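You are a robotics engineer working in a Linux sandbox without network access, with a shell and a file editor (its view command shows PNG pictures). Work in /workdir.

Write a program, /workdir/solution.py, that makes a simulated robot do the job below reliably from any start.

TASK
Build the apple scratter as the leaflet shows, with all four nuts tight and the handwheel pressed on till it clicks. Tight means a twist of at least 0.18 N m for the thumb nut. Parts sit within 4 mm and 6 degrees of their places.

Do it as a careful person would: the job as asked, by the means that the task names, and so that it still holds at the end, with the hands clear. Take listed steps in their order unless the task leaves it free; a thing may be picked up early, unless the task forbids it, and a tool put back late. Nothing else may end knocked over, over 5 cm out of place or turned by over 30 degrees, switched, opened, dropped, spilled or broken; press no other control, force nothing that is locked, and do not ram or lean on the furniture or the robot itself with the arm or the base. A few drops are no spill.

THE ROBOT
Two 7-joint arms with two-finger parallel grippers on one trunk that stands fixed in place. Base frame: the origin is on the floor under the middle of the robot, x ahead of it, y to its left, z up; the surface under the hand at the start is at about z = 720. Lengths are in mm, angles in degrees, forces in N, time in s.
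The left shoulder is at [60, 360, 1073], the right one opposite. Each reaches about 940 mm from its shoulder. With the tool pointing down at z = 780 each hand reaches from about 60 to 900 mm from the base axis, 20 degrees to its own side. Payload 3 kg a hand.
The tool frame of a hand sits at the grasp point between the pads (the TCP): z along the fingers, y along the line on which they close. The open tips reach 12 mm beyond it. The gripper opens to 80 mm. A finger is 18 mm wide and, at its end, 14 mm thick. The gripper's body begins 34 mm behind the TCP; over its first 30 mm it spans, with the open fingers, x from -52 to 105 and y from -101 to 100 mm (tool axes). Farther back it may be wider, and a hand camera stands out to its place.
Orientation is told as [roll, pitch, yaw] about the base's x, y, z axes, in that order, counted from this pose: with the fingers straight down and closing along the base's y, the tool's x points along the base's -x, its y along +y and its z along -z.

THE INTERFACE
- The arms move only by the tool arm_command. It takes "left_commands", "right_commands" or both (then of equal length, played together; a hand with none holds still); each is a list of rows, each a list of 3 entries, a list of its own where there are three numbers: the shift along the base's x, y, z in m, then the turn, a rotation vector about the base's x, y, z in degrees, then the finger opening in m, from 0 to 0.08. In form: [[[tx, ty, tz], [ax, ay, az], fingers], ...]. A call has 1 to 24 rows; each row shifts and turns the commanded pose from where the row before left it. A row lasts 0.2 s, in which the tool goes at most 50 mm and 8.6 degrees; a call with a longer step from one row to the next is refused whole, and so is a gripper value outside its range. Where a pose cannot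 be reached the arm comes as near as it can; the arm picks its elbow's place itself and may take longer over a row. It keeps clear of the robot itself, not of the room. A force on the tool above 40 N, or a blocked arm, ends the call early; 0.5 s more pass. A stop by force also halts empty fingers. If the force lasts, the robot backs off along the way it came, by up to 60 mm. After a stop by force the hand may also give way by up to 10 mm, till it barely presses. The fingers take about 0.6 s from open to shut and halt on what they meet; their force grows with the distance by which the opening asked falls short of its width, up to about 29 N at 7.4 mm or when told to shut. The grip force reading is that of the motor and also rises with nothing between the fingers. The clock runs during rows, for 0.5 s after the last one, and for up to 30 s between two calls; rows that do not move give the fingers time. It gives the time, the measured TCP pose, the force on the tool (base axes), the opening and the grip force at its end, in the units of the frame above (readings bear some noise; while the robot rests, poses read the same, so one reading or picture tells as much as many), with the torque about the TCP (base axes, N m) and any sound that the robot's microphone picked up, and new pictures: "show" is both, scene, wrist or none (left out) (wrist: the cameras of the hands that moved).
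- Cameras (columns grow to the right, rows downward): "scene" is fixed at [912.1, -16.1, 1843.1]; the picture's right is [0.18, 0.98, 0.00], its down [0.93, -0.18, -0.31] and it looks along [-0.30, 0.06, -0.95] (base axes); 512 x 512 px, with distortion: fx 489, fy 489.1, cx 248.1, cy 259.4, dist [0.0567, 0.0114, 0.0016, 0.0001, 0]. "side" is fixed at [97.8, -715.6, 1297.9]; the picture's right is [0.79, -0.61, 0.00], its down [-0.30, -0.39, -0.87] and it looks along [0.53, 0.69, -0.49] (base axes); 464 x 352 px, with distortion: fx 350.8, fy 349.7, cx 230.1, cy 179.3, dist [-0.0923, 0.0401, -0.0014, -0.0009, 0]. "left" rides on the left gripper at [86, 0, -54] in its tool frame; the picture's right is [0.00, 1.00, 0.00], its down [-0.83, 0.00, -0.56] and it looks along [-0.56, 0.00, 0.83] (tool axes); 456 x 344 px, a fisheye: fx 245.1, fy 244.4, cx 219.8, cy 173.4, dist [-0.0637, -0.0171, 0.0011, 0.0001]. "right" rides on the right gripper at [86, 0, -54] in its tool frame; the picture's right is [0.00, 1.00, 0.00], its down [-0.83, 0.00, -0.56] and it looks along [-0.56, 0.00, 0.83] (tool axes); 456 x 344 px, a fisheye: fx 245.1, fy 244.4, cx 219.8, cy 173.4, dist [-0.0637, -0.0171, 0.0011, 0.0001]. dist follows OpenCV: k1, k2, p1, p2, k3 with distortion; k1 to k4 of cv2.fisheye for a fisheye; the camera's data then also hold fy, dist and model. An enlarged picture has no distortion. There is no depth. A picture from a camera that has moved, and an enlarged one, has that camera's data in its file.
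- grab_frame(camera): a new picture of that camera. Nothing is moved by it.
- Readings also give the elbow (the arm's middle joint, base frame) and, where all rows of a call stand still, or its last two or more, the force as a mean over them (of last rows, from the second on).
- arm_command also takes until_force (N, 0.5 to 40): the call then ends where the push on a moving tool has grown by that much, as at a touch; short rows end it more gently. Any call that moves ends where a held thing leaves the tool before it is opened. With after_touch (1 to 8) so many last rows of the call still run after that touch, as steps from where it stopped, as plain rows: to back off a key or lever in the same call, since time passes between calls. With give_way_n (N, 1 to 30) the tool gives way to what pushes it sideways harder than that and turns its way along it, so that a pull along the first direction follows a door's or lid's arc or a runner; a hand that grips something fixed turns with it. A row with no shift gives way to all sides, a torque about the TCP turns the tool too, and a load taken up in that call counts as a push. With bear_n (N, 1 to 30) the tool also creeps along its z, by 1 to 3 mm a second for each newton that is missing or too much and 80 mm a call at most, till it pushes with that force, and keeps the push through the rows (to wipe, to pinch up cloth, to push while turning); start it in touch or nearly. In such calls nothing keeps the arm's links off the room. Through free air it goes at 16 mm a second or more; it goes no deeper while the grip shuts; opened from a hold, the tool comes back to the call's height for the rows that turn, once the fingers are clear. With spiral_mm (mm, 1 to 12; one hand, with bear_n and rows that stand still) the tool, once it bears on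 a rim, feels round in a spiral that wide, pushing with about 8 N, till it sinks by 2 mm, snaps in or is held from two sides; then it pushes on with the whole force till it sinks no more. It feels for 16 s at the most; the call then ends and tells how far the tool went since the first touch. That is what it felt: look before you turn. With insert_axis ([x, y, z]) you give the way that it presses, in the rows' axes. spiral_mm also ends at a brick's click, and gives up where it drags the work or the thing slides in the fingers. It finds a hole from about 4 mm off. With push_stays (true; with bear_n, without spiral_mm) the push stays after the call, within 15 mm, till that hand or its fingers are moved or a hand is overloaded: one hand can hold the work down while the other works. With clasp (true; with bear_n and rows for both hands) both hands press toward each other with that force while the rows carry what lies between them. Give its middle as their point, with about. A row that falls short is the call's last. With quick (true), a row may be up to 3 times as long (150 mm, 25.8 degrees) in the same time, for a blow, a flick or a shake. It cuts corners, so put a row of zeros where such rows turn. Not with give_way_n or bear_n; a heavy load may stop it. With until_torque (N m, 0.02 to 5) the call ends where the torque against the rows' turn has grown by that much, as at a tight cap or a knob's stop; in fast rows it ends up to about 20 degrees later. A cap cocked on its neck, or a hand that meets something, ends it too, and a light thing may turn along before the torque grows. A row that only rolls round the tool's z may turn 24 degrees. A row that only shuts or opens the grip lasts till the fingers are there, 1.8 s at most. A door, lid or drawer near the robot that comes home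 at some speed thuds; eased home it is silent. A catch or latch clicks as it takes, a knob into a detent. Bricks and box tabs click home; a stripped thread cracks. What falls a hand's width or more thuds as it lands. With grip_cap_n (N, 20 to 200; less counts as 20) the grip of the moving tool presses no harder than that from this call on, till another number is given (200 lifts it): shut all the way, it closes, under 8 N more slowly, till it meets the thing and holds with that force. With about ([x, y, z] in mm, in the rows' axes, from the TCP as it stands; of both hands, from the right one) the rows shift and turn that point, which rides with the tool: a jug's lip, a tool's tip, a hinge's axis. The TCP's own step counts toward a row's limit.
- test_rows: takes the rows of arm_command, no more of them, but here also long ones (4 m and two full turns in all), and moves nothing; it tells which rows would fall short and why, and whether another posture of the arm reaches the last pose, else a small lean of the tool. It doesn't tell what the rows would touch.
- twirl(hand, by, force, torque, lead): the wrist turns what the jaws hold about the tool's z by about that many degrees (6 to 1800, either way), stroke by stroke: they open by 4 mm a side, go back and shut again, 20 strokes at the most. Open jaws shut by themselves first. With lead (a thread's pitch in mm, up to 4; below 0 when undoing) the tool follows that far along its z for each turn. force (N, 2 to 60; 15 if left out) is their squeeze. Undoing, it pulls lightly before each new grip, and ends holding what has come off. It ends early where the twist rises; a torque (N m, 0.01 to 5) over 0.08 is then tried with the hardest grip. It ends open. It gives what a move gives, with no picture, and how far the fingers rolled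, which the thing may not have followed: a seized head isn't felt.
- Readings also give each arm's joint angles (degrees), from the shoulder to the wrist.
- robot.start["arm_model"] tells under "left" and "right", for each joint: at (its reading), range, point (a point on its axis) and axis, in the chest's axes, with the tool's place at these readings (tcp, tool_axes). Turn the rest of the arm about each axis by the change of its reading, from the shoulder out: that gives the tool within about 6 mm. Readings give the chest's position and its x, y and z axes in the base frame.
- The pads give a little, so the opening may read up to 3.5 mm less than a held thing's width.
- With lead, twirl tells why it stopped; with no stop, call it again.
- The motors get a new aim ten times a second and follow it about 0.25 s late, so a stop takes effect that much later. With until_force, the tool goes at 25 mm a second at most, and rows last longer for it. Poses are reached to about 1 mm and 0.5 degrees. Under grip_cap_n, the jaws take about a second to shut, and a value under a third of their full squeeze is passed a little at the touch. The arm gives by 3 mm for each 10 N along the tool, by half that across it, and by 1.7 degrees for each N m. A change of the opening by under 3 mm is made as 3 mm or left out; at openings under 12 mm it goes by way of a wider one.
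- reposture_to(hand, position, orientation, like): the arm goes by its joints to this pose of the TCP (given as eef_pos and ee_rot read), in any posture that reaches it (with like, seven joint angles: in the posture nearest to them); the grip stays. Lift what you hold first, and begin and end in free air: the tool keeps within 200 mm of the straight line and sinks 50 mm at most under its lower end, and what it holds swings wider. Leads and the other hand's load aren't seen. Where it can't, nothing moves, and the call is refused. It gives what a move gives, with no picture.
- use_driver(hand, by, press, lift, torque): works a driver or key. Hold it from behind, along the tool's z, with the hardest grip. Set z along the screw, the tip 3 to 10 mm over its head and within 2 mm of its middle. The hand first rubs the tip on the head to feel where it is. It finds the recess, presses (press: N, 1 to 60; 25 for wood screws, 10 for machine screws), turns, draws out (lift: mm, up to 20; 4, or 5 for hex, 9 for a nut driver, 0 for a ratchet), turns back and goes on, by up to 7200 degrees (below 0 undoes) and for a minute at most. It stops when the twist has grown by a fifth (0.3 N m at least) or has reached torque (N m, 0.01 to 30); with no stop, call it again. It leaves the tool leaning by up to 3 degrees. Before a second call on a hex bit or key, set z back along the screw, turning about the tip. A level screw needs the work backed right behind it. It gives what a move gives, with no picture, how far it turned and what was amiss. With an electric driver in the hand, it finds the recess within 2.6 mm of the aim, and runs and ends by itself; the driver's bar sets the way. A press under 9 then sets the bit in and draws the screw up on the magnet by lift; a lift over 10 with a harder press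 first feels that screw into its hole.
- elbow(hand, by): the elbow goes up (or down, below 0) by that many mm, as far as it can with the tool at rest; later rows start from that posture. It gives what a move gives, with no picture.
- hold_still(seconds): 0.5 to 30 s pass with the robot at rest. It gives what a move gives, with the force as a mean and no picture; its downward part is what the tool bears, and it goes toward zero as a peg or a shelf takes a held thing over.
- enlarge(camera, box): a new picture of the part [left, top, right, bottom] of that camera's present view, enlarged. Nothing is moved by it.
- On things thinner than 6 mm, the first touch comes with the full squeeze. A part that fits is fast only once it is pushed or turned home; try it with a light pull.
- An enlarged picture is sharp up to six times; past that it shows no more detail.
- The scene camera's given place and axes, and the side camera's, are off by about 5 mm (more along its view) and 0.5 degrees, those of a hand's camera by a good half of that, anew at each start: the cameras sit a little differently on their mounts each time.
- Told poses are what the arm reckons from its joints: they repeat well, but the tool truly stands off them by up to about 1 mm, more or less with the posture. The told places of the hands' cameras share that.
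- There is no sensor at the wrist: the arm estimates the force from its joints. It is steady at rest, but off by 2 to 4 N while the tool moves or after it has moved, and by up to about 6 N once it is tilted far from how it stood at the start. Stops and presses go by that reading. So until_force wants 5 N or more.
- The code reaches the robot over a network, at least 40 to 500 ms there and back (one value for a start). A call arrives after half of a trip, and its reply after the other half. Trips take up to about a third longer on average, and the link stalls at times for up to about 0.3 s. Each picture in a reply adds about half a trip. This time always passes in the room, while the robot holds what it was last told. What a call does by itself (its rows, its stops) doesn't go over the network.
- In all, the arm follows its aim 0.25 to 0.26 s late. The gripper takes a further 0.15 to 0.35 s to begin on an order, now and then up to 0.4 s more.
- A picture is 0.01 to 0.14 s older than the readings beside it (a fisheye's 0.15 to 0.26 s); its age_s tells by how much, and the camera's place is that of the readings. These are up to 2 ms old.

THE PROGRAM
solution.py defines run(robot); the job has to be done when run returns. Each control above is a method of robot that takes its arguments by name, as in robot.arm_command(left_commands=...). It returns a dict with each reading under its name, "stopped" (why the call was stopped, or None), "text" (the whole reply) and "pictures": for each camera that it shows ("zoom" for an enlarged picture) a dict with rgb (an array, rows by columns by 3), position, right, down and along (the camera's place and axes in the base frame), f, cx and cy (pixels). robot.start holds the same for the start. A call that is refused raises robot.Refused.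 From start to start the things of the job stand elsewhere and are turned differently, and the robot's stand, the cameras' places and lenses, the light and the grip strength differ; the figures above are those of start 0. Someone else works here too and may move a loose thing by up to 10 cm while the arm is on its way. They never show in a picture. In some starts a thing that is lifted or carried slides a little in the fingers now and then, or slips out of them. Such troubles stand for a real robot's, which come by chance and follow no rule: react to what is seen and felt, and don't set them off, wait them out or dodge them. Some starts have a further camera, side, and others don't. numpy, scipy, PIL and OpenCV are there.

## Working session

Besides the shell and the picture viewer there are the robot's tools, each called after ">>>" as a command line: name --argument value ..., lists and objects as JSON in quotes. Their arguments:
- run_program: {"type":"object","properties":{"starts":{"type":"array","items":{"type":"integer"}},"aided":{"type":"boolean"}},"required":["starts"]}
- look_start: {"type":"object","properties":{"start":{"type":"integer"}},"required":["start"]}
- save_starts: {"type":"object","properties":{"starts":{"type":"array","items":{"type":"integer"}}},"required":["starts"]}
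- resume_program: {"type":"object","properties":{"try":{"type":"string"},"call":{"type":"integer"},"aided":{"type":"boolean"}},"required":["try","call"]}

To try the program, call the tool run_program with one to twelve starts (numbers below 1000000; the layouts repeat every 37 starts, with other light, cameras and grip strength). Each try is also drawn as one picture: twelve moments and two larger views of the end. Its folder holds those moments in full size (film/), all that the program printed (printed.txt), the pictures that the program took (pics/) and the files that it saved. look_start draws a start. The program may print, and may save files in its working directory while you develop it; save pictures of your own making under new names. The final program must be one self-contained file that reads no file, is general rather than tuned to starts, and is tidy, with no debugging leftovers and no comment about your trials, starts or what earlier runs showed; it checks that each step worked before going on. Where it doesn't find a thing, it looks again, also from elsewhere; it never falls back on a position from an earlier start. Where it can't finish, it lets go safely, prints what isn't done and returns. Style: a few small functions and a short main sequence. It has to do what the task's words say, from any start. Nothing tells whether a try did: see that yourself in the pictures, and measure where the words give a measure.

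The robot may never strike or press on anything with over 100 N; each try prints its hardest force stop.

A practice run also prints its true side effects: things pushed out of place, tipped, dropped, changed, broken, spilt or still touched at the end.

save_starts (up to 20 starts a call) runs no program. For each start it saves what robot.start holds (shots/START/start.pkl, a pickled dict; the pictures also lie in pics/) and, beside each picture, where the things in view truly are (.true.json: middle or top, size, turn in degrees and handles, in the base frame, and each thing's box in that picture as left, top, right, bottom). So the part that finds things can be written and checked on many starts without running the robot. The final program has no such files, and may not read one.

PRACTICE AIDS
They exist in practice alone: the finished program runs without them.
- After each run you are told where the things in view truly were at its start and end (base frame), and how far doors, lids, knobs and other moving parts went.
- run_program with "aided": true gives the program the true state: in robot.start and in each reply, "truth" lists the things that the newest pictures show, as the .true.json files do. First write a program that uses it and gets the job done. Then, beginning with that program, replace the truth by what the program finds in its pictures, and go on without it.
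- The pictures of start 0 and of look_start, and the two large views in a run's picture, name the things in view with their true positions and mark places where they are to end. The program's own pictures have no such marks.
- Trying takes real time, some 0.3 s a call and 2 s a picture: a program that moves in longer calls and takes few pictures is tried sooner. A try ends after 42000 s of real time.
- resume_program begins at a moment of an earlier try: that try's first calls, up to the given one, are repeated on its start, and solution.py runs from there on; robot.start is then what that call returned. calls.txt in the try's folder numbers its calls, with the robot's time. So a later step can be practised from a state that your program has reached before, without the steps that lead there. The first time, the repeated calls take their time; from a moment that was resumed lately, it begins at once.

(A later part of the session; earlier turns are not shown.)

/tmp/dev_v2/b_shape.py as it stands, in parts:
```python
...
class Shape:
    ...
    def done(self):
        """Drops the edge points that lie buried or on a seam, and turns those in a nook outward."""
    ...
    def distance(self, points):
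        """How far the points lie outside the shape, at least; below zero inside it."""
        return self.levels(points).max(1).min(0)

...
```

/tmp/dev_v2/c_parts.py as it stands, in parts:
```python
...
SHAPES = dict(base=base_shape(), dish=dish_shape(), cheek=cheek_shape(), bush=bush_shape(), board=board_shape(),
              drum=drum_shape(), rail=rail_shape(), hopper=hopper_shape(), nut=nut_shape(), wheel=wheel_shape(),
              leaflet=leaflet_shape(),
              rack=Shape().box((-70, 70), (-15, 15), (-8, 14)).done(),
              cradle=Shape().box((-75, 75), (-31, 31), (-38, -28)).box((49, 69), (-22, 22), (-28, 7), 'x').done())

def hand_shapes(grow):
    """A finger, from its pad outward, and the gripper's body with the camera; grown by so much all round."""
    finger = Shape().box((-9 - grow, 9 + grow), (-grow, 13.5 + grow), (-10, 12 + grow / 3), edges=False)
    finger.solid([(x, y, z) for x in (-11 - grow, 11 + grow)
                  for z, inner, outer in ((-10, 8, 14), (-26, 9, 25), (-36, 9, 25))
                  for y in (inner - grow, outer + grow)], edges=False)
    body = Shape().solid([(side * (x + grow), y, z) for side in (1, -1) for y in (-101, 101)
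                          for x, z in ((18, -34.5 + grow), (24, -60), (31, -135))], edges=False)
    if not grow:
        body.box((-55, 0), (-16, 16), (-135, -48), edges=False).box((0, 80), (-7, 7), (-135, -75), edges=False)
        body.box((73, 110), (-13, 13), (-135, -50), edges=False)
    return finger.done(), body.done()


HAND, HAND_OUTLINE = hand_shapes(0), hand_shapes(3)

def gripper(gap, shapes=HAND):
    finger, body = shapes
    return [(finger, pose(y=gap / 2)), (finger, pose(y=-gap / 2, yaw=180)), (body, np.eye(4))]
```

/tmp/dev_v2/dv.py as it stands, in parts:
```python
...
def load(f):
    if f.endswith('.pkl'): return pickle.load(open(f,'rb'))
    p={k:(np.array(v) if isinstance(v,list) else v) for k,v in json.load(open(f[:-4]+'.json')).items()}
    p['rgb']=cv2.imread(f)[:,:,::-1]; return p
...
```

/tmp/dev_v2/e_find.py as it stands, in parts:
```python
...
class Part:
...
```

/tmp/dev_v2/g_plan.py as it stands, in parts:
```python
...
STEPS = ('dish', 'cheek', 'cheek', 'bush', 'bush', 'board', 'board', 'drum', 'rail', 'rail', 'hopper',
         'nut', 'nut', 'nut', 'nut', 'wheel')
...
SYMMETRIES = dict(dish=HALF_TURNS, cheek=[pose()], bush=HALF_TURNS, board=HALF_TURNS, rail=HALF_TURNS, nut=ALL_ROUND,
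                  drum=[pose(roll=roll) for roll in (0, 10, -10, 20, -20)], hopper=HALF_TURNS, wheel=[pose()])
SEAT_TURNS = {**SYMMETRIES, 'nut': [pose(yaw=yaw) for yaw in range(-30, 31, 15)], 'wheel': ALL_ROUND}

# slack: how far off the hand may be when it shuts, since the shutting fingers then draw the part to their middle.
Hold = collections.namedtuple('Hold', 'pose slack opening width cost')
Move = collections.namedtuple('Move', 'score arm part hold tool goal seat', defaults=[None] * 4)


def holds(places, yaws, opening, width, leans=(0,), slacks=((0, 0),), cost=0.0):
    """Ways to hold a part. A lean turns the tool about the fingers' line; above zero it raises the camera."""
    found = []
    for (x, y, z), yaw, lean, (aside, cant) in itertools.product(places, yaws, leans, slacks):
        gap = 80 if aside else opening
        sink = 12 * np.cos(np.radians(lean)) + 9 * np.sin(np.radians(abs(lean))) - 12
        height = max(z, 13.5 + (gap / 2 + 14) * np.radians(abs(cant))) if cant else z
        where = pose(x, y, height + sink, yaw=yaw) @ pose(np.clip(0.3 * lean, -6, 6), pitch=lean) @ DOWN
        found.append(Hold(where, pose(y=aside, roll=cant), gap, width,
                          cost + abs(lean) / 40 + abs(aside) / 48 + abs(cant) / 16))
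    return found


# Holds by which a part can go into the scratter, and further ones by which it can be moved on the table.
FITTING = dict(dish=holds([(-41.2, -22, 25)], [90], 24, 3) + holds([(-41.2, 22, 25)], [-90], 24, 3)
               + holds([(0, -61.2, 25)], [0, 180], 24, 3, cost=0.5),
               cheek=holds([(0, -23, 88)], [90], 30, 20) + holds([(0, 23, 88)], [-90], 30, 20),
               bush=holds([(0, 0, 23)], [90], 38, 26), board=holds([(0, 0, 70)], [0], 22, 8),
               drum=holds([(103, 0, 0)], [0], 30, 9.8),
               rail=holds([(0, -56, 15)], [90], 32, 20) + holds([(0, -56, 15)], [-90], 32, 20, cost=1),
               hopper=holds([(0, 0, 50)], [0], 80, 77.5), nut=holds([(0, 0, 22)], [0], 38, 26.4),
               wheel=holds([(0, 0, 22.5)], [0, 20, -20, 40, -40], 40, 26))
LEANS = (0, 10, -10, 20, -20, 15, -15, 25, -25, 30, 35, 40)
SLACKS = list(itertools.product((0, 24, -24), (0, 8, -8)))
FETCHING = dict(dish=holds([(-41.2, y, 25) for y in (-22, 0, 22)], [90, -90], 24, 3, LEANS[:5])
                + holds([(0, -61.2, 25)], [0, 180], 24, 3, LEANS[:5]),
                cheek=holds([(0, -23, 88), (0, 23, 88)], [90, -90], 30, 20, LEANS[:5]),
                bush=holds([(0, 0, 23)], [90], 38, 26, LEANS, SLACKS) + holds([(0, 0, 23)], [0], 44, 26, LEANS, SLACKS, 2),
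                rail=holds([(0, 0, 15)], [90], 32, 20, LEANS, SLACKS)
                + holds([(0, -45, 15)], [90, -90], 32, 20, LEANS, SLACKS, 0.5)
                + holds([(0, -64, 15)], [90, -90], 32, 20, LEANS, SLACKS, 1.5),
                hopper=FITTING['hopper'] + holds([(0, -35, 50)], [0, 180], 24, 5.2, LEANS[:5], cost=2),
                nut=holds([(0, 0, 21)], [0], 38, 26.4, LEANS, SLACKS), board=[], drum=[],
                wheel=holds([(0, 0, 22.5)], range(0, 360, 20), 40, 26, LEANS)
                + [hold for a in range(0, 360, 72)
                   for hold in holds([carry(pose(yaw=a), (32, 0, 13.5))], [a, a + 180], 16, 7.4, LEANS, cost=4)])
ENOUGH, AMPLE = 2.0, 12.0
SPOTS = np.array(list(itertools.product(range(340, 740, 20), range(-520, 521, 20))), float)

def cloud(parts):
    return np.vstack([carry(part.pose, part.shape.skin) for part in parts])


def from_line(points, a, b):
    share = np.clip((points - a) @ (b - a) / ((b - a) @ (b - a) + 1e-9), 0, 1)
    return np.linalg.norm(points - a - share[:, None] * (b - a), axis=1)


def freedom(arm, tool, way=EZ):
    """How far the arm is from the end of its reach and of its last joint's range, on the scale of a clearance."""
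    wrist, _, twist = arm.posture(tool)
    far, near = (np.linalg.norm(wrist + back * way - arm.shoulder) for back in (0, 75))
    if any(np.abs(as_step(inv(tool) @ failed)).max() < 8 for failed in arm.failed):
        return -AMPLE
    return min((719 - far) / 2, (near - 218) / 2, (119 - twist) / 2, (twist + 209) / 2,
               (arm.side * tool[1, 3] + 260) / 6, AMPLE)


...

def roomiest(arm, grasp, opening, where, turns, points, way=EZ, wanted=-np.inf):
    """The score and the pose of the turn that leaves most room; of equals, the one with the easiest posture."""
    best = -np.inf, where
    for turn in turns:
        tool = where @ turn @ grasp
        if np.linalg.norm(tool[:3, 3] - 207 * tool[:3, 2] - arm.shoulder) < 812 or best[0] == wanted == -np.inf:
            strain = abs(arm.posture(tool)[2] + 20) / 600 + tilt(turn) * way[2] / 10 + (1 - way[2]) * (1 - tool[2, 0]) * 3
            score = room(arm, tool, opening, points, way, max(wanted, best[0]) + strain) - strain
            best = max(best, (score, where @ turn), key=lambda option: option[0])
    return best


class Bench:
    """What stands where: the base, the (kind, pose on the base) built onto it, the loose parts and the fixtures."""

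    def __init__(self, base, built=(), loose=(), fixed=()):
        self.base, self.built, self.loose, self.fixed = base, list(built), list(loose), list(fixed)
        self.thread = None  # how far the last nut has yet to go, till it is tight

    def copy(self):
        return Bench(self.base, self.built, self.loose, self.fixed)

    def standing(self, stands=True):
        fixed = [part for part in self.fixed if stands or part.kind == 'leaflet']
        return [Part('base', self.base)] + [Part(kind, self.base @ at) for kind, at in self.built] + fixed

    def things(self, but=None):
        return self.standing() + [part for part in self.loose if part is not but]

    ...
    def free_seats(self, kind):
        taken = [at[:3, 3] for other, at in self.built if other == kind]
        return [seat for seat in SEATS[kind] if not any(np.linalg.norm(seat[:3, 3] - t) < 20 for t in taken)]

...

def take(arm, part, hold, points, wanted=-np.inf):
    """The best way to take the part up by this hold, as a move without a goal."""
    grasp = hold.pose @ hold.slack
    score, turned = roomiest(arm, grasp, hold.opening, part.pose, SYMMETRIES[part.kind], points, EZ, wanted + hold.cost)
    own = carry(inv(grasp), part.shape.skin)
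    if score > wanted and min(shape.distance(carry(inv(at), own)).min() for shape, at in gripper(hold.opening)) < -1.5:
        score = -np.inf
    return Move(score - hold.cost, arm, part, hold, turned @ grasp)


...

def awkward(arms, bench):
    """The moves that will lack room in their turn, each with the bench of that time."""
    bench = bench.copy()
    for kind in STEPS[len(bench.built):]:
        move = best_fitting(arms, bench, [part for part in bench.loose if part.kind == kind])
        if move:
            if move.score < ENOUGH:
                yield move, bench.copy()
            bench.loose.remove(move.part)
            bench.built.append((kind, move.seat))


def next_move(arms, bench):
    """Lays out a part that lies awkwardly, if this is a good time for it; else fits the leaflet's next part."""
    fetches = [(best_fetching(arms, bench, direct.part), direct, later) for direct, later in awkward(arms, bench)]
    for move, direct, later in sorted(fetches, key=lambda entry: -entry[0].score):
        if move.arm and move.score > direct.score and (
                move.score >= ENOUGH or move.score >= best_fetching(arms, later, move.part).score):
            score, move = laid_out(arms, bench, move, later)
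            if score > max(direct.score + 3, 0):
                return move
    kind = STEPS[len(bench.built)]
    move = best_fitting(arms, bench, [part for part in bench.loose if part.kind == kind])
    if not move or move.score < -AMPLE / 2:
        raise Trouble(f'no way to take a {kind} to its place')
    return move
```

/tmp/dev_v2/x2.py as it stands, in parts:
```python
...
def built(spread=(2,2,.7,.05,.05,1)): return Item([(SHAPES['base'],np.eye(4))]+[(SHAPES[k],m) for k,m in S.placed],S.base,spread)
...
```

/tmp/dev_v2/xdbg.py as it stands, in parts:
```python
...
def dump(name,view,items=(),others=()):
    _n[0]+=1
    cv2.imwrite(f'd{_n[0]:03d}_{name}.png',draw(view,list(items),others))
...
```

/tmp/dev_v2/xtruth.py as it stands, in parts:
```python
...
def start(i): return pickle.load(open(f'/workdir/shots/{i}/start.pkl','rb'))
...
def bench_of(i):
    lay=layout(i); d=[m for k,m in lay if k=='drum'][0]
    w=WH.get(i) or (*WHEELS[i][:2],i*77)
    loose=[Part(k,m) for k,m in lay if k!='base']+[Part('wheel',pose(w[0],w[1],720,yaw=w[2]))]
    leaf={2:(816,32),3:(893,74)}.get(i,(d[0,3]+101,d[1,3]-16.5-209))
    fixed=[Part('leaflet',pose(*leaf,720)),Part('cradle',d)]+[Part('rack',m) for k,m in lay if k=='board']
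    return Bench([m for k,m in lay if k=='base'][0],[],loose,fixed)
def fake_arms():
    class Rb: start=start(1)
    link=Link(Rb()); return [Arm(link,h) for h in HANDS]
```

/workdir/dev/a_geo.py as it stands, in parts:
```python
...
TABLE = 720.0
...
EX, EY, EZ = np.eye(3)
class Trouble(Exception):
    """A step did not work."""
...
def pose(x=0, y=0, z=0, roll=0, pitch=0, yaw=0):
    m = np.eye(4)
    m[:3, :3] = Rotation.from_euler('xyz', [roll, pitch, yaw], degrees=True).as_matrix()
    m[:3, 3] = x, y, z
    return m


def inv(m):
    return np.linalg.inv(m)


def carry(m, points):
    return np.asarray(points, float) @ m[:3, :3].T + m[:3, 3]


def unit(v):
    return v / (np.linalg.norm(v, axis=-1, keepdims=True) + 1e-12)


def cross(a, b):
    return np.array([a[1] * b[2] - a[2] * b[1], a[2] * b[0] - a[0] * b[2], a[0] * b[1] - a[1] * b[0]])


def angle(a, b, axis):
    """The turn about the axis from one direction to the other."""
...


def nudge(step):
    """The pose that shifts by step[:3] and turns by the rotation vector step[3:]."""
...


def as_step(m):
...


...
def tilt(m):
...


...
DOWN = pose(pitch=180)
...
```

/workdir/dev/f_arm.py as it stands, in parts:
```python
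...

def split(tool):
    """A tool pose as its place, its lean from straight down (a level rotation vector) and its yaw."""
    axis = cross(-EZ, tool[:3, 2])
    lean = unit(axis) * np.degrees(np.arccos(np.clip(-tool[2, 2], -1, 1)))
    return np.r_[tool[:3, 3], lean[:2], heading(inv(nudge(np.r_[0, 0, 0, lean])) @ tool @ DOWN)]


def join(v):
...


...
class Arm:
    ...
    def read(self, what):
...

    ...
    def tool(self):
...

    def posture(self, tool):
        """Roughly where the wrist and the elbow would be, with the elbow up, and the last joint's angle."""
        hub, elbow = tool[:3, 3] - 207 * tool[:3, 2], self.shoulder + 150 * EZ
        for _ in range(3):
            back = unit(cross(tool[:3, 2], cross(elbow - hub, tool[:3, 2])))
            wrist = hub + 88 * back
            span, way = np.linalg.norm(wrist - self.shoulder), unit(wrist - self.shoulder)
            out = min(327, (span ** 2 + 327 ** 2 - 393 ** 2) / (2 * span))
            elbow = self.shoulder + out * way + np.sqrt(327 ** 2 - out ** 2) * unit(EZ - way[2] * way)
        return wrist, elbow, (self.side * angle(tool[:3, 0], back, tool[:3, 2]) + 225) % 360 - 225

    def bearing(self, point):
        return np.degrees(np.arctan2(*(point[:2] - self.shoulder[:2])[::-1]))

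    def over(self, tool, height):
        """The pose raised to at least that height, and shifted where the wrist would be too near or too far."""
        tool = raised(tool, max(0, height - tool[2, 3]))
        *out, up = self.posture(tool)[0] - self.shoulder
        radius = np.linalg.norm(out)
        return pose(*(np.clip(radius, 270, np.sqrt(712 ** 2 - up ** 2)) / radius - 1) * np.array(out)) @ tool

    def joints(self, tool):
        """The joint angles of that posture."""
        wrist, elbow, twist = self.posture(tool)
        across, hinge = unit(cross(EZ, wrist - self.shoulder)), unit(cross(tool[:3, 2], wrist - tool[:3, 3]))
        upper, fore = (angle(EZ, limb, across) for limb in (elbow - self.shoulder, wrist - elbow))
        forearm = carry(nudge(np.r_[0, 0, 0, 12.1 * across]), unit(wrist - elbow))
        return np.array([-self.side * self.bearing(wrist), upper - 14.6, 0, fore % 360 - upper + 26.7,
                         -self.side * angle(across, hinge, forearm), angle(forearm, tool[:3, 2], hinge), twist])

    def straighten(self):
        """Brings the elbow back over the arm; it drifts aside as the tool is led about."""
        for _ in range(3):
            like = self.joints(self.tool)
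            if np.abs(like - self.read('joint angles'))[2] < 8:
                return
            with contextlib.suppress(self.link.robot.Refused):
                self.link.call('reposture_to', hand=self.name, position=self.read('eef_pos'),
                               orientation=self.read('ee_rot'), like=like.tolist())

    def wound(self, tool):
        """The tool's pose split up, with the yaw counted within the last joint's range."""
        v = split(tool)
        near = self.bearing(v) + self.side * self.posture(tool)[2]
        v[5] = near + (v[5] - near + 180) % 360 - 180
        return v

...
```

```bash
cd /workdir && python3 - <<'E'
p='dev/f_arm.py'; s=open(p).read()
old=s[s.index("    def posture(self, tool):"):s.index("    def bearing(self, point):")]
new='''    def posture(self, tool):
        """Where the wrist and the elbow would be with the elbow up, the forearm's axis and the last joint's angle."""
        axis = tool[:3, 2]
        hub = tool[:3, 3] - 207 * axis
        forearm = unit(hub - self.shoulder - 300 * EZ)
        for _ in range(4):
            back = unit(forearm @ axis * axis - forearm)
            wrist = hub + 88 * back
            span, way = np.linalg.norm(wrist - self.shoulder), unit(wrist - self.shoulder)
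            out = min(327, (span ** 2 + 327 ** 2 - 393 ** 2) / (2 * span))
            elbow = self.shoulder + out * way + np.sqrt(max(0, 327 ** 2 - out ** 2)) * unit(EZ - way[2] * way)
            line = unit(wrist - elbow)
            forearm = 0.978 * line + 0.21 * cross(unit(cross(EZ, way)), line)
        return Posture(wrist, elbow, forearm, (self.side * angle(tool[:3, 0], back, axis) + 225) % 360 - 225)

'''
s=s.replace(old,new)
old=s[s.index("    def joints(self, tool):"):s.index("    def straighten(self):")]
new='''    def joints(self, tool):
        """The joint angles of that posture."""
        wrist, elbow, forearm, twist = self.posture(tool)
        across, hinge = unit(cross(EZ, wrist - self.shoulder)), unit(cross(tool[:3, 2], wrist - tool[:3, 3]))
        upper = angle(EZ, elbow - self.shoulder, across) - 14.6
        return np.array([-self.side * self.bearing(wrist), upper, 0, angle(EZ, forearm, across) % 360 - upper,
                         -self.side * angle(across, hinge, forearm), angle(forearm, tool[:3, 2], hinge), twist])

'''
s=s.replace(old,new)
s=s.replace("self.posture(tool)[0] - self.shoulder","self.posture(tool).wrist - self.shoulder").replace("self.posture(tool)[2]","self.posture(tool).twist")
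s=s.replace('''def split(tool):''','''Posture = collections.namedtuple('Posture', 'wrist elbow forearm twist')


def split(tool):''')
open(p,'w').write(s)
p='dev/a_geo.py'; s=open(p).read()
s=s.replace("    return v / (np.linalg.norm(v, axis=-1, keepdims=True) + 1e-12)","    return v / np.sqrt((v * v).sum(-1, keepdims=True) + 1e-24)")
open(p,'w').write(s)
E
sed -i 's/dev.append(np.linalg.norm(as_step(inv(t)@fk(arm,(r.x+q)\/2))\[:3\]))/dev.append((fk(arm,(r.x+q)\/2)-t)[:3,3])/; s/np.round(dev))/np.round(dev[1]))/' /tmp/q2.py; python3 /tmp/q2.py; grep -n "np.linalg.norm\|unit(" dev/b_shape.py dev/c_parts.py | grep "unit(" | head -20; python3 -c "
import pickle;s=pickle.load(open('/workdir/shots/1/start.pkl','rb'));print(s['arm_model']['left'])"
```

```text
left [ 31.  42.   0. 106.   0.  32. -27.] [-0. -0.  0.  0. -0. -0.  0.] [-11.   1. -16.]
left [ 22.  25.   0. 116. -47.  68. 114.] [-0. -0.  0.  0. -0. -0.  0.] [-4.  0. -8.]
left [ 42.  56.   0.  55. -30.  76.  11.] [-0. -0.  0.  0. -0. -0.  0.] [ -5.  -1. -11.]
left [ 33.  29.   0. 131. -31.  32.  15.] [-0.  0.  0.  0. -0. -0.  0.] [ -9.   3. -10.]
left [24. 22.  0. 96.  9. 78. 76.] [-0. -0.  0.  0.  0. -0. -0.] [-2.  0. -8.]
left [  6.  46.   0. 118.  96.  88.  15.] [-0.  0.  0. -0.  0. -0. -0.] [-10.  -0. -15.]
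right [  2.  -4.   0. 137.  -0.  47.  19.] [ 0.  0.  0.  0. -0. -0.  0.] [0. 0. 1.]
right [ 34.  30.   0. 111. -32.  48.   9.] [-0. -0.  0.  0. -0. -0.  0.] [ -6.  -1. -11.]
right [  -5.  -25.    0.  166. -163.    1. -176.] [ 23.   3.   0.   1. 310.  -6.  68.] [-4. -0. -2.]
right [ 43.  21.   0. 128. -97.  26. 105.] [ 0.  0.  0. -1. -3. -0.  4.] [-2. -2. -8.]
right [ 40.  41.   0. 102.  -8.  57.  35.] [-0. -0.  0.  0. -0. -0.  0.] [ -9.  -4. -12.]
right [  6.  46.   0. 118.  96.  88.  15.] [-0.  0.  0. -0. -0. -0. -0.] [-10.   0. -15.]
dev/b_shape.py:29:                self.rows.append(self.edge(self.along(p, q), unit(q - p), a, b, self.bevel))
dev/b_shape.py:40:        u = unit(np.cross(axis, EY + 0.3 * EX))
dev/b_shape.py:47:        axis = unit(b - a)
dev/b_shape.py:58:        normals = unit(np.diff(profile, axis=0)) @ [[0, -1], [1, 0]]
dev/b_shape.py:95:                u = unit(corners[1] - corners[0])
dev/c_parts.py:85:    slope = unit(np.array([160.0, 0, 240]))
{'at': [7.29, -5.31, 4.7, 125.24, 0.46, 60.03, 11.74], 'range': [[-164.0, 164.0], [-99.0, 99.0], [-164.0, 164.0], [6.0, 174.0], [-164.0, 164.0], [-33.0, 179.0], [-209.0, 119.0]], 'point': [[60.0, 360.0, 0.0], [60.0, 360.0, 0.0], [31.0, 363.7, 314.6], [111.3, 346.6, 322.3], [477.3, 270.0, 202.1], [477.3, 270.0, 202.1], [563.5, 252.1, 95.1]], 'axis': [[0.0, 0.0, -1.0], [0.1269, 0.9919, 0.0], [0.0919, -0.0118, -0.9957], [0.2073, 0.9782, 0.0076], [-0.8484, 0.176, 0.4992], [0.2034, 0.9791, 0.0006], [-0.0005, -0.0005, 1.0]], 'slides': [False, False, False, False, False, False, False], 'tcp': [563.6, 252.2, -4.9], 'tool_axes': [[-1.0, -0.0001, -0.0005], [-0.0001, 1.0, 0.0005], [0.0005, 0.0005, -1.0]]}
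```

```bash
cd /workdir && python3 - <<'E'
p='dev/f_arm.py'; s=open(p).read()
old=s[s.index("    def posture(self, tool):"):s.index("    def bearing(self, point):")]
new='''    def posture(self, tool):
        """Where the wrist and the elbow would be with the elbow up, and the joint angles for that."""
        axis = tool[:3, 2]
        hub = tool[:3, 3] - 207 * axis
        forearm = unit(hub - self.shoulder - 300 * EZ)
        for _ in range(4):
            back = unit(forearm @ axis * axis - forearm)
            wrist = hub + 88 * back
            span, way = np.linalg.norm(wrist - self.shoulder), unit(wrist - self.shoulder)
            out, across = min(327, (span ** 2 + 327 ** 2 - 393 ** 2) / (2 * span)), unit(cross(EZ, way))
            elbow = self.shoulder + out * way + np.sqrt(max(0, 327 ** 2 - out ** 2)) * cross(way, across)
            forearm = unit(wrist - elbow + 0.214 * cross(across, wrist - elbow))
        hinge, upper = cross(axis, back), angle(EZ, elbow - self.shoulder, across) - 14.6
        return Posture(wrist, elbow, -self.side * hinge, np.array([
            -self.side * self.bearing(wrist), upper, 0, angle(EZ, forearm, across) % 360 - upper,
            -self.side * angle(across, hinge, forearm), angle(forearm, axis, hinge),
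            (self.side * angle(tool[:3, 0], back, axis) + 225) % 360 - 225]))

'''
s=s.replace(old,new)
old=s[s.index("    def joints(self, tool):"):s.index("    def straighten(self):")]
s=s.replace(old,'')
s=s.replace("like = self.joints(self.tool)","like = self.posture(self.tool).joints").replace("if np.abs(like - self.read('joint angles'))[2] < 8:","if abs(self.read('joint angles')[2]) < 8:")
s=s.replace("self.posture(tool).twist","self.posture(tool).joints[6]").replace("'wrist elbow forearm twist'","'wrist elbow inward joints'")
open(p,'w').write(s)
p='dev/g_plan.py'; s=open(p).read()
old=s[s.index("def freedom("):s.index("def roomiest(")]
new='''def freedom(arm, tool, way=EZ, posture=None):
    """How far the arm is from the end of its reach and of its joints' ranges, on the scale of a clearance."""
    wrist, _, _, (*_, swivel, bend, twist) = posture or arm.posture(tool)
    far, near = (np.linalg.norm(wrist + back * way - arm.shoulder) for back in (0, 75))
    if any(np.abs(as_step(inv(tool) @ failed)).max() < 8 for failed in arm.failed):
        return -AMPLE
    return min((719 - far) / 2, (min(near, far) - 222) / 2, (135 - abs(swivel)) / 3, bend - 4, (119 - twist) / 2, (twist + 209) / 2,
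               (arm.side * tool[1, 3] + 260) / 6, AMPLE)


def room(arm, tool, opening, points, way=EZ, wanted=-np.inf):
    """The least clearance of hand and wrist from the points and the table, at the tool's pose and on the way there."""
    wrist, elbow, inward, _ = posture = arm.posture(tool)
    least = freedom(arm, tool, way, posture)
    if least < max(wanted, 0):
        return least if least >= 0 else least - AMPLE
    high, knuckle = points[points[:, 2] > min(wrist[2], tool[2, 3] - 150 * tool[2, 2]) - 100], wrist + 80 * inward
    limbs = (*carry(tool, [(0, 0, -150), (0, 0, -245)]), 48), (wrist, knuckle, 60), (knuckle, elbow, 50)
    least = min(least, carry(tool, HAND[1].corners)[:, 2].min() - TABLE - 5,
                *(min(from_line(high, a, b).min(initial=999), min(a[2], b[2]) - TABLE) - radius for a, b, radius in limbs))
    points = points[np.abs(points - tool[:3, 3]).max(1) < 220]
    for back in (0, 20, 45, 80) if least >= wanted else ():
        local = carry(inv(tool), points - back * way)
        local = local[((local > [-70, -115, -150]) & (local < [125, 115, 25])).all(1)]
        for shape, at in gripper(opening) if len(local) else ():
            clearance = shape.distance(carry(inv(at), local)).min()
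            least = min(least, clearance if clearance > 0 else clearance - AMPLE / 2)
    return least


'''
s=s.replace(old,new).replace("arm.posture(tool)[2] + 20","arm.posture(tool).joints[6] + 20")
open(p,'w').write(s)
E
cat > /tmp/o1.py <<'E'
exec(open('/workdir/dev/dv.py').read()); exec(open('/workdir/dev/xtruth.py').read())
arms=fake_arms()
rng=np.random.default_rng(0)
def terms(arm,tool,opening,pts):
    w,e,inw,j=arm.posture(tool); k=w+80*inw
    d=dict(span=np.linalg.norm(w-arm.shoulder),flange=from_line(pts,*carry(tool,[(0,0,-150),(0,0,-245)])).min()-48,knuckle=from_line(pts,w,k).min()-60,fore=from_line(pts,k,e).min()-50,
      body=HAND[1].distance(carry(inv(tool),pts)).min(),j7=j[6])
    return ' '.join(f'{a}={b:.0f}' for a,b in d.items())
for i in map(int,sys.argv[1:]):
    b=bench_of(i)
    for part in [p for p in b.loose if p.kind in('nut',) and p.pose[0,3]>800]:
        pts=cloud(b.standing()+[p for p in b.loose if p.kind in('drum','board')])
        for name,amax,cmax in (('plain',0,9),('aside',24,4.5)):
            res=[]
            for arm in arms:
                def f(v):
                    yaw,lean,aside,cant=v; op=38+2*abs(aside)*42/48
                    h=holds([(0,0,21)],[yaw],op,26.4,[lean],[(0,cant)])[0]
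                    hz=max(21,13.5+(op/2+14)*np.radians(abs(cant)))
                    tool=part.pose@h.pose@pose(y=aside,roll=cant)
                    return room(arm,tool,op,pts),tool,op
                lo,hi=np.array([-360,-28,-amax,-cmax]),np.array([360,48,amax,cmax])
                pop=rng.uniform(lo,hi,(500,4)); sc=np.array([f(v)[0] for v in pop])
                for it in range(12):
                    top=pop[np.argsort(-sc)[:10]]; new=np.clip(np.repeat(top,6,0)+rng.normal(size=(60,4))*[15,6,8,3]*.8**it,lo,hi)
                    pop=np.vstack([top,new]); sc=np.array([f(v)[0] for v in pop])
                v=pop[sc.argmax()]; s,tool,op=f(v); res.append(f'{arm.name[0]} {s:.1f} {v[1:].round(0)}'+(' '+terms(arm,tool,op,pts) if s<5 else ''))
            print(i,part.pose[:2,3].round(),name,' | '.join(res),flush=True)
E
python3 /tmp/o1.py 15 33 26
```

```text
15 [874.  43.] plain l -1.5 [35.  0. -7.] span=709 flange=-1 knuckle=-2 fore=-1 body=6 j7=-167 | r -20.3 [47.  0.  0.] span=736 flange=-26 knuckle=-3 fore=-17 body=4 j7=-180
15 [874.  43.] aside l 2.5 [31. 24. -4.] span=714 flange=15 knuckle=3 fore=3 body=4 j7=-184 | r -16.8 [48. 24.  4.] span=729 flange=-45 knuckle=4 fore=14 body=-9 j7=-114
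15 [ 819. -177.] plain l -30.4 [47.  0.  1.] span=756 flange=55 knuckle=26 fore=29 body=29 j7=-180 | r 12.0 [-11.   0.  -2.]
15 [ 819. -177.] aside l -26.9 [48. 24.  4.] span=749 flange=9 knuckle=35 fore=34 body=35 j7=115 | r 12.0 [39.  0.  4.]
33 [ 813. -151.] plain l -21.1 [47.  0.  0.] span=737 flange=-2 knuckle=-47 fore=-35 body=-27 j7=-181 | r 12.0 [-2.  0.  8.]
33 [ 813. -151.] aside l -17.6 [ 48. -24.  -4.] span=730 flange=-16 knuckle=-12 fore=3 body=-24 j7=-114 | r 12.0 [21. -8. -3.]
33 [838. -15.] plain l -12.0 [30.  0.  1.] span=719 flange=2 knuckle=-19 fore=-34 body=-25 j7=-126 | r 0.7 [-17.   0.   9.] span=718 flange=1 knuckle=7 fore=23 body=1 j7=-50
33 [838. -15.] aside l -12.0 [-20. -15.  -4.] span=719 flange=-27 knuckle=5 fore=-6 body=-7 j7=-16 | r -1.2 [-18.   6.   4.] span=719 flange=-1 knuckle=6 fore=28 body=1 j7=-51
33 [867. -84.] plain l -26.3 [47.  0. -0.] span=748 flange=-6 knuckle=-6 fore=-21 body=-28 j7=-179 | r 4.3 [23.  0.  9.] span=709 flange=4 knuckle=4 fore=23 body=6 j7=-195
33 [867. -84.] aside l -22.8 [48. 24.  4.] span=741 flange=-42 knuckle=4 fore=-8 body=-21 j7=115 | r 6.6 [22. 23.  4.]
33 [ 819. -220.] plain l -42.4 [48.  0.  0.] span=780 flange=15 knuckle=-40 fore=-11 body=-9 j7=-180 | r 12.0 [38.  0. -4.]
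33 [ 819. -220.] aside l -39.0 [ 48. -24.  -4.] span=773 flange=14 knuckle=-59 fore=-48 body=-21 j7=-117 | r 12.0 [ 7. 14.  3.]
26 [834. -25.] plain l -12.0 [-28.   0.  -7.] span=719 flange=1 knuckle=-15 fore=-27 body=-23 j7=38 | r -1.8 [-21.   0.  -4.] span=718 flange=-2 knuckle=-2 fore=35 body=0 j7=-49
26 [834. -25.] aside l -12.0 [-26.  13.   4.] span=719 flange=-18 knuckle=18 fore=4 body=-8 j7=-26 | r 0.9 [-17.  -1.   4.] span=717 flange=1 knuckle=1 fore=28 body=6 j7=-50
26 [ 829. -163.] plain l -30.5 [47.  0.  0.] span=756 flange=-23 knuckle=-56 fore=-48 body=-25 j7=-180 | r 12.0 [-10.   0.   6.]
26 [ 829. -163.] aside l -27.0 [ 48. -24.  -4.] span=749 flange=-2 knuckle=-23 fore=-13 body=-27 j7=-115 | r 12.0 [21. -5. -4.]
26 [914. 249.] plain l 3.4 [25.  0. -9.] span=712 flange=62 knuckle=43 fore=67 body=3 j7=-194 | r -86.9 [48.  0. -2.] span=869 flange=15 knuckle=-39 fore=-29 body=-16 j7=-180
26 [914. 249.] aside l 8.3 [-27.  24.   4.] | r -83.7 [ 48. -24.  -4.] span=862 flange=12 knuckle=13 fore=18 body=-21 j7=122
```

```bash
cd /workdir && python3 - <<'E'
p='dev/g_plan.py'; s=open(p).read()
a=s.index("# slack: how far off"); b=s.index("def cloud(parts):")
s=s[:a]+'''Move = collections.namedtuple('Move', 'score arm part hold tool goal seat', defaults=[None] * 4)


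class Hold(collections.namedtuple('Hold', 'place yaw narrow width lean aside cant extra creep rest turn',
                                  defaults=(0, 0, 0, 0, 0, np.eye(4), 0))):
    """A way to hold a part that lies in the pose rest.

    A lean turns the tool about the fingers' line; above zero it raises the camera. The hand may be aside and canted
    when it shuts, since the fingers then draw the part to their middle. It creeps along its x before it shuts, and
    turns the part about the fingers' line before it lays it down.
    """

    @functools.cached_property
    def pose(self):
        lean, (x, y, z) = np.radians(self.lean), self.place
        if self.cant:
            z = max(z, 13.5 + (self.opening / 2 + 14) * np.radians(abs(self.cant)))
        over = pose(x, y, z + 12 * np.cos(lean) + 9 * abs(np.sin(lean)) - 12, yaw=self.yaw)
        return inv(self.rest) @ over @ pose(np.clip(0.3 * self.lean, -6, 6), pitch=self.lean) @ DOWN

    @functools.cached_property
    def grasp(self):
        return self.pose @ pose(y=self.aside, roll=self.cant)

    @property
    def opening(self):
        return min(80, self.narrow + 2 * abs(self.aside))

    @property
    def cost(self):
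        return self.extra + abs(self.lean) / 40 + abs(self.aside) / 48 + abs(self.cant) / 16

    def varied(self, yaw, lean, aside, cant):
        most = 4.5 if self.aside else 9
        return self._replace(yaw=self.yaw + yaw, lean=np.clip(self.lean + lean, -28, 48),
                             aside=np.clip(self.aside + aside, -24, 24) * bool(self.aside),
                             cant=np.clip(self.cant + cant, -most, most))


def holds(places, yaws, opening, width, leans=(0,), slacks=((0, 0),), **more):
    return [Hold(place, yaw, opening, width, lean, *slack, **more)
            for place, yaw, lean, slack in itertools.product(places, yaws, leans, slacks)]


def righting(kind, angles, place, opening, width):
    """Holds that tip a small lying part most of the way over, and holds that only move it to where that can be done."""
    rest = lying(kind, *angles)
    return ([Hold(place, yaw, opening, width, lean, extra=-3, rest=rest, turn=75) for yaw, lean in ((0, -27), (180, 48))]
            + holds([place], [0, 180], opening, width, (0, 20, -20, 35), extra=10, rest=rest))


def upending(kind, angles, place, opening, width, leans=(0,), creep=0):
    """Holds that stand a long lying part on either of its ends; the place is told in the part's own axes."""
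    rests = [pose(yaw=yaw) @ lying(kind, *angles) for yaw in (0, 180)]
    return [Hold((-place[0], carry(rest, (0, 0, place[1]))[1], place[2]), 0, opening, width, lean, creep=creep, rest=rest,
                 turn=90) for rest in rests for lean in leans]


# Holds by which a part can go into the scratter, and further ones by which it can be moved on the table.
FITTING = dict(dish=holds([(-41.2, -22, 25)], [90], 24, 3) + holds([(-41.2, 22, 25)], [-90], 24, 3)
               + holds([(0, -61.2, 25)], [0, 180], 24, 3, extra=0.5),
               cheek=holds([(0, -23, 88)], [90], 30, 20) + holds([(0, 23, 88)], [-90], 30, 20),
               bush=holds([(0, 0, 23)], [90], 38, 26),
               board=holds([(0, 0, 70)], [0], 22, 8) + holds([(25, 0, 70)], [180], 22, 8, extra=5),
               drum=holds([(103, 0, 0)], [0], 30, 9.8, creep=5.3),
               rail=holds([(0, -56, 15)], [90], 32, 20) + holds([(0, -56, 15)], [-90], 32, 20, extra=1),
               hopper=holds([(0, 0, 50)], [0], 80, 77.5), nut=holds([(0, 0, 22)], [0], 38, 26.4),
               wheel=holds([(0, 0, 22.5)], [0, 20, -20, 40, -40], 40, 26))
LEANS = (0, 10, -10, 20, -20, 30, 40)
CANTS, ASIDES = [(0, 0), (0, 8), (0, -8)], list(itertools.product((24, -24), (0, 4, -4)))
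FETCHING = dict(dish=holds([(-41.2, y, 25) for y in (-22, 0, 22)], [90, -90], 24, 3, LEANS[:5])
                + holds([(0, -61.2, 25)], [0, 180], 24, 3, LEANS[:5]),
                cheek=holds([(0, -23, 88), (0, 23, 88)], [90, -90], 30, 20, LEANS[:5])
                + upending('cheek', (-90, -90), (0, 39.25, 19), 80, 78.5)
                + upending('cheek', (-90, 90), (0, 39.25, 19), 80, 78.5),
                bush=holds([(0, 0, 23)], [90], 38, 26, LEANS, CANTS) + holds([(0, 0, 19)], [90], 38, 26, LEANS, ASIDES, extra=1)
                + holds([(0, 0, 23)], [0], 44, 32, LEANS, CANTS, extra=1)
                + righting('bush', (0, -90), (-1, 0, 19), 44, 32) + righting('bush', (90, 0, -90), (-1, 0, 22), 38, 26)
                + righting('bush', (180, 0, -90), (0, 0, 17), 38, 26),
                board=upending('board', (90, 0), (60.5, 29.5, 14), 72, 59, creep=-4),
                drum=holds([(0, 0, 5)], [0, 180], 72, 56, LEANS[:5], extra=2),
                rail=[hold for y, extra in ((0, 0), (-45, 0.5), (-64, 1.5))
                      for hold in holds([(0, y, 15)], [90, -90], 32, 20, LEANS, CANTS + ASIDES, extra=extra)]
                + upending('rail', (-90, -90), (50, 11, 15), 34, 22, (0, -20)),
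                hopper=FITTING['hopper'] + holds([(0, -35, 50)], [0, 180], 24, 5.2, LEANS[:5], extra=2),
                nut=holds([(0, 0, 21)], [0], 38, 26.4, LEANS, CANTS) + holds([(0, 0, 25)], [0], 38, 26.4, LEANS, CANTS, extra=1)
                + holds([(0, 0, 18)], [0], 38, 26.4, LEANS, ASIDES, extra=1)
                + righting('nut', (0, -90), (-4, 0, 15.5), 38, 26.4) + righting('nut', (0, 180), (0, 0, 15.5), 38, 26.4),
                wheel=holds([(0, 0, 22.5)], range(0, 360, 20), 40, 26, LEANS)
                + [hold for a in range(0, 360, 72)
                   for hold in holds([carry(pose(yaw=a), (32, 0, 13.5))], [a, a + 180], 16, 7.4, LEANS, extra=4)])
ENOUGH, AMPLE = 2.0, 12.0
SPOTS = np.array(list(itertools.product(range(340, 740, 20), range(-520, 521, 20))), float)


'''+s[b:]
a=s.index("def freedom("); b=s.index("class Bench:")
s=s[:a]+'''def approach(tool):
    """The direction from which the hand comes to a part: from above, but a level hand from behind."""
    return EZ if tool[2, 2] < -0.5 else unit(-tool[:3, 2] * [1, 1, 0])


def freedom(arm, tool, posture=None):
    """How far the arm is from the end of its reach and of its joints' ranges, on the scale of a clearance."""
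    wrist, _, _, (*_, swivel, bend, twist) = posture or arm.posture(tool)
    spans = [np.linalg.norm(wrist + back * approach(tool) - arm.shoulder) for back in (0, 75)]
    return min((719 - spans[0]) / 2, (min(spans) - 222) / 2, (135 - abs(swivel)) / 3, bend - 4,
               (119 - twist) / 2, (twist + 209) / 2, (arm.side * tool[1, 3] + 260) / 6, AMPLE)


def limbs(tool, posture):
    """The ends and the radius of the flange, the wrist and the forearm."""
    knuckle = posture.wrist + 80 * posture.inward
    return (*carry(tool, [(0, 0, -150), (0, 0, -245)]), 48), (posture.wrist, knuckle, 60), (knuckle, posture.elbow, 50)


def room(arm, tool, opening, points, wanted=-np.inf):
    """The least clearance of hand and wrist from the points and the table, at the tool's pose and on the way there."""
    posture, way = arm.posture(tool), approach(tool)
    *tips, body = (carry(tool @ at, shape.corners)[:, 2].min() - TABLE for shape, at in gripper(opening))
    least = min(freedom(arm, tool, posture), body - 4, AMPLE * min(tips))
    if least < max(wanted, 0):
        return least if least >= 0 else least - AMPLE
    for (a, b, radius), back in itertools.product(limbs(tool, posture), (0,) if way[2] else (0, 75)):
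        low = min(a[2], b[2])
        gaps = from_line(points[points[:, 2] > low - radius - AMPLE] - back * way, a, b)
        least = min(least, gaps.min(initial=low - TABLE) - radius)
    points = points[np.abs(points - tool[:3, 3]).max(1) < 240]
    for back in (0, 20, 45, 80) if least >= wanted else ():
        local = carry(inv(tool), points - back * way)
        local = local[((local > [-70, -115, -150]) & (local < [125, 115, 25])).all(1)]
        for shape, at in gripper(opening) if len(local) else ():
            clearance = shape.distance(carry(inv(at), local)).min()
            least = min(least, clearance if clearance > 0 else clearance - AMPLE / 2)
    return least


def roomiest(arm, grasp, opening, where, turns, points, wanted=-np.inf):
    """The score and the pose of the turn that leaves most room; of equals, the one with the easiest posture."""
    best = -np.inf, where
    for turn in turns:
        tool = where @ turn @ grasp
        near = np.linalg.norm(tool[:3, 3] - 207 * tool[:3, 2] - arm.shoulder) < 812 and tool[2, 2] < 0.3
        if near or best[0] == wanted == -np.inf:
            way = approach(tool)
            strain = abs(arm.posture(tool).joints[6] + 20) / 600 + tilt(turn) / 10 + (1 - way[2]) * (1 - tool[2, 0]) * 3
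            strain += 4 * sum(np.abs(as_step(inv(tool) @ failed)).max() < 8 for failed in arm.failed)
            score = room(arm, tool, opening, points, max(wanted, best[0]) + strain) - strain
            best = max(best, (score, where @ turn), key=lambda option: option[0])
    return best


'''+s[b:]
a=s.index("def take("); b=s.index("def awkward(")
s=s[:a]+'''def by_score(move):
    return move.score


def take(arm, part, hold, points, wanted=-np.inf, turns=None):
    """The best way to take the part up by this hold, as a move without a goal."""
    turns = turns or SYMMETRIES[part.kind]
    score, turned = roomiest(arm, hold.grasp, hold.opening, part.pose, turns, points, wanted + hold.cost)
    if score - hold.cost > wanted:
        own = carry(inv(hold.grasp), part.shape.skin)
        if min(shape.distance(carry(inv(at), own)).min() for shape, at in gripper(hold.opening)) < -1.5:
            score = -np.inf
    return Move(score - hold.cost, arm, part, hold, turned @ hold.grasp)


def put(move, where, turns, points):
    """The score and the pose of the best way to leave the part of the move there."""
    return roomiest(move.arm, move.hold.pose, min(80, move.hold.width + 12), where, turns, points)


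def best_fitting(arms, bench, parts):
    """The move with most room that takes one of the parts to a free seat; of equals, the shortest."""
    best, rank = None, -np.inf
    for part in parts:
        points = cloud(bench.things(but=part))
        moves = [take(arm, part, hold, points) for arm in arms for hold in FITTING[part.kind]]
        for move, seat in itertools.product(sorted(moves, key=by_score, reverse=True), bench.free_seats(part.kind)):
            if best is None or move.score + 0.1 * (move.score + AMPLE) > rank:
                score, goal = put(move, bench.base @ seat, SEAT_TURNS[part.kind], points)
                worth = min(score, move.score) + 0.1 * (score + move.score) - np.linalg.norm((goal - part.pose)[:2, 3]) / 200
                if best is None or worth > rank:
                    best, rank = move._replace(score=min(score, move.score), goal=goal, seat=inv(bench.base) @ goal), worth
    return best


def eased(move, points):
    """The move with its hold varied at random, as far as that gains room."""
    turn = inv(move.part.pose) @ move.tool @ inv(move.hold.grasp)
    sizes = np.array([10 * (move.part.kind == 'nut'), 6, 8, 3])
    for step in np.random.default_rng(0).normal(size=(200, 4)) * np.geomspace(sizes + 1e-6, sizes / 10 + 1e-6, 200):
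        move = max(move, take(move.arm, move.part, move.hold.varied(*step), points, move.score, [turn]), key=by_score)
    return move


def best_fetching(arms, bench, part):
    """The way with most room to take the part up by any hold."""
    points, best = cloud(bench.things(but=part)), {}
    for hold, arm in itertools.product(sorted(FETCHING[part.kind], key=lambda hold: hold.cost), arms):
        top = max([move.score for move in best.values()], default=-np.inf)
        if top < AMPLE - 2 - hold.cost and carry(part.pose, hold.rest[2, :3])[2] > part.pose[2, 3] + 0.7:
            family = arm, bool(hold.aside), hold.lean < 0
            known = best.get(family, Move(-2 * AMPLE, None, part))
            best[family] = max(known, take(arm, part, hold, points, top if top > ENOUGH else known.score), key=by_score)
    moves = sorted(best.values(), key=by_score, reverse=True) + [Move(-np.inf, None, part)]
    if moves[0].score < ENOUGH and part.kind in ('nut', 'bush', 'rail') and tilt(part.pose) < 45:
        moves += [eased(move, points) for move in moves[:4] if move.arm]
    return max(moves, key=by_score)


def free_spots(bench, part, lay):
    """Poses on the table for the part, laid like that; those well clear of everything and near the scratter first."""
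    tree, low = cKDTree(cloud(bench.things(but=part))[:, :2]), carry(lay, part.shape.skin)[:, :2]
    footprint = low[np.unique((low / 20).round(), axis=0, return_index=True)[1]]
    yaws = np.arange(0, 360, 45)
    prints = np.array([SPOTS[:, None] + footprint @ pose(yaw=-yaw)[:2, :2] for yaw in yaws])
    gaps = tree.query(prints)[0].min(2)
    worth = np.minimum(gaps, 100) - 0.1 * np.linalg.norm(SPOTS - bench.base[:2, 3], axis=1)
    worth[(gaps < 25) | (prints[..., 0].min(2) < 315) | (np.abs(prints[..., 1]).max(2) > 560)] = -np.inf
    while worth.max() > -np.inf:
        turn, spot = np.unravel_index(worth.argmax(), worth.shape)
        yield pose(*SPOTS[spot], TABLE, yaw=yaws[turn]) @ lay
        worth[turn, np.linalg.norm(SPOTS - SPOTS[spot], axis=1) < 70] = -np.inf


def prospect(arms, bench, part):
    """How much room there is for what has to be done next with the part."""
    score = best_fitting(arms, bench, [part]).score + 3
    return score if score > 0 or tilt(part.pose) < 45 else best_fetching(arms, bench, part).score - ENOUGH


def laid_out(arms, bench, move, later):
    """How well the part can be laid down where it is easy to go on with, and the move with that goal."""
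    part, hold, then = move.part, move.hold, later.copy()
    then.loose.remove(part)
    points, best = cloud(bench.things(but=part)), (-np.inf, move)
    for spot in itertools.islice(free_spots(bench, part, lowered(part.shape, pose(pitch=hold.turn) @ hold.rest)), 240):
        score, goal = put(move, spot, [np.eye(4)], points)
        if score > max(best[0] + 0.3, 0):
            score = min(score, prospect(arms, then, Part(part.kind, settled(part.shape, goal))))
            best = max(best, (score, move._replace(goal=goal)), key=lambda option: option[0])
        if best[0] > AMPLE / 2:
            break
    return best


'''+s[b:]
a=s.index("    fetches = [(best_fetching(")
s=s[:a]+'''    fetches = [(best_fetching(arms, bench, direct.part), direct, later) for direct, later in awkward(arms, bench)]
    for move, direct, later in sorted(fetches, key=lambda entry: -entry[0].score):
        if move.score > max(direct.score, -AMPLE / 2) and (
                move.score >= ENOUGH or move.score >= best_fetching(arms, later, move.part).score - 0.5):
            score, move = laid_out(arms, bench, move, later)
            if score > max(direct.score + 3, 0):
                return move
    kind = STEPS[len(bench.built)]
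    move = best_fitting(arms, bench, [part for part in bench.loose if part.kind == kind])
    if not move or move.score < -AMPLE / 2:
        raise Trouble(f'no way to take a {kind} to its place')
    return move
'''
open(p,'w').write(s)
p='dev/c_parts.py'; s=open(p).read()
s=s.replace('''def hand_shapes(grow):''','''def lowered(shape, where):
    """The pose shifted so that the shape rests on the level zero, with its middle over the origin."""
    return pose(*-carry(where, shape.centre)[:2], -carry(where, shape.corners)[:, 2].min()) @ where


def lying(kind, *angles):
    return lowered(SHAPES[kind], pose(0, 0, 0, *angles))


def settled(shape, where):
    """The pose in which the shape comes to rest when it is let go a little tilted."""
    up = max([*where[:3, :3].T, *-where[:3, :3].T], key=lambda axis: axis[2])
    level = nudge(np.r_[0, 0, 0, unit(cross(up, EZ)) * np.degrees(np.arccos(min(1, up[2])))]) @ where
    return pose(*carry(where, shape.centre)[:2], carry(where, shape.corners)[:, 2].min()) @ lowered(shape, level)


def hand_shapes(grow):''')
s=s.replace('''def gripper(gap, shapes=HAND):''','''@functools.lru_cache(64)
def gripper(gap, shapes=HAND):''')
open(p,'w').write(s)
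E
cat > /tmp/p6.py <<'E'
exec(open('/workdir/dev/dv.py').read()); exec(open('/workdir/dev/xtruth.py').read())
arms=fake_arms()
def desc(m):
    h=m.hold
    return f'{m.part.kind}({m.part.pose[0,3]:.0f},{m.part.pose[1,3]:.0f}){m.arm.name[0]} {m.score:.1f}'+''.join(f' {k}{v:.0f}' for k,v in (('l',h.lean),('o',h.aside),('c',h.cant),('t',h.turn)) if v)+(' spoke' if h.width==7.4 else '')
def plan(b,moves=None):
    t=time.time(); line=''; n=0; worst=0
    try:
      while len(b.built)<16 and n<30:
        t1=time.time(); m=next_move(arms,b); n+=1; worst=max(worst,time.time()-t1)
        b.loose.remove(m.part)
        if moves is not None: moves.append((m._replace(arm=m.arm.name),b.copy()))
        if m.seat is None:
            b.loose.append(Part(m.part.kind,settled(m.part.shape,m.goal))); line+=f' @{len(b.built)}[{desc(m)}]' if m.score<5 or len(b.built) else f' {m.part.kind[0]}'
        else:
            b.built.append((m.part.kind,m.seat))
            if m.score<2: line+=f' FIT[{desc(m)}]'
    except Trouble as e: line+=f' TROUBLE {e}'
    return line+f' {time.time()-t:.0f}s/{worst:.0f}'
if __name__=='__main__' and sys.argv[0].endswith('p6.py'):
  for i in map(int,sys.argv[1:]):
    moves=[]; print(i,plan(bench_of(i),moves),flush=True)
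    pickle.dump([(m.arm,m.part.kind,m.part.pose,tuple(m.hold),m.tool,m.goal,m.seat,b.base,b.built,[(p.kind,p.pose) for p in b.loose],[(p.kind,p.pose) for p in b.fixed]) for m,b in moves],open(f'/tmp/moves{i}.pkl','wb'))
E
(python3 /tmp/p6.py 15 26 0 3 & python3 /tmp/p6.py 33 14 5 8; wait) 2>&1 | cut -c1-400
```

```text
15  r @0[wheel(932,-237)r 2.3 l40 spoke] @0[nut(874,43)l -1.2 l32 o18 c-2] n n 37s/5
33  w n @0[nut(867,-84)r 3.6 l22 o24 c4] @0[nut(838,-15)r -0.8 l-17 c9] 46s/7
14  n n b @0[nut(812,18)r 3.2 l40] @0[wheel(942,-252)r -4.1 l40 spoke] 35s/4
26  b r n @0[nut(914,249)l 4.6 l-26 o23 c4] @0[nut(834,-25)r 1.3 l-15 c8] n n @1[wheel(941,-370)r -0.3 l40 spoke] 78s/10
5  w b b n n n n 46s/4
0  c r n n n 36s/3
8  n b b n w n 41s/8
3  b w n n @0[nut(829,31)l 3.1 l37 c6] 42s/5
```

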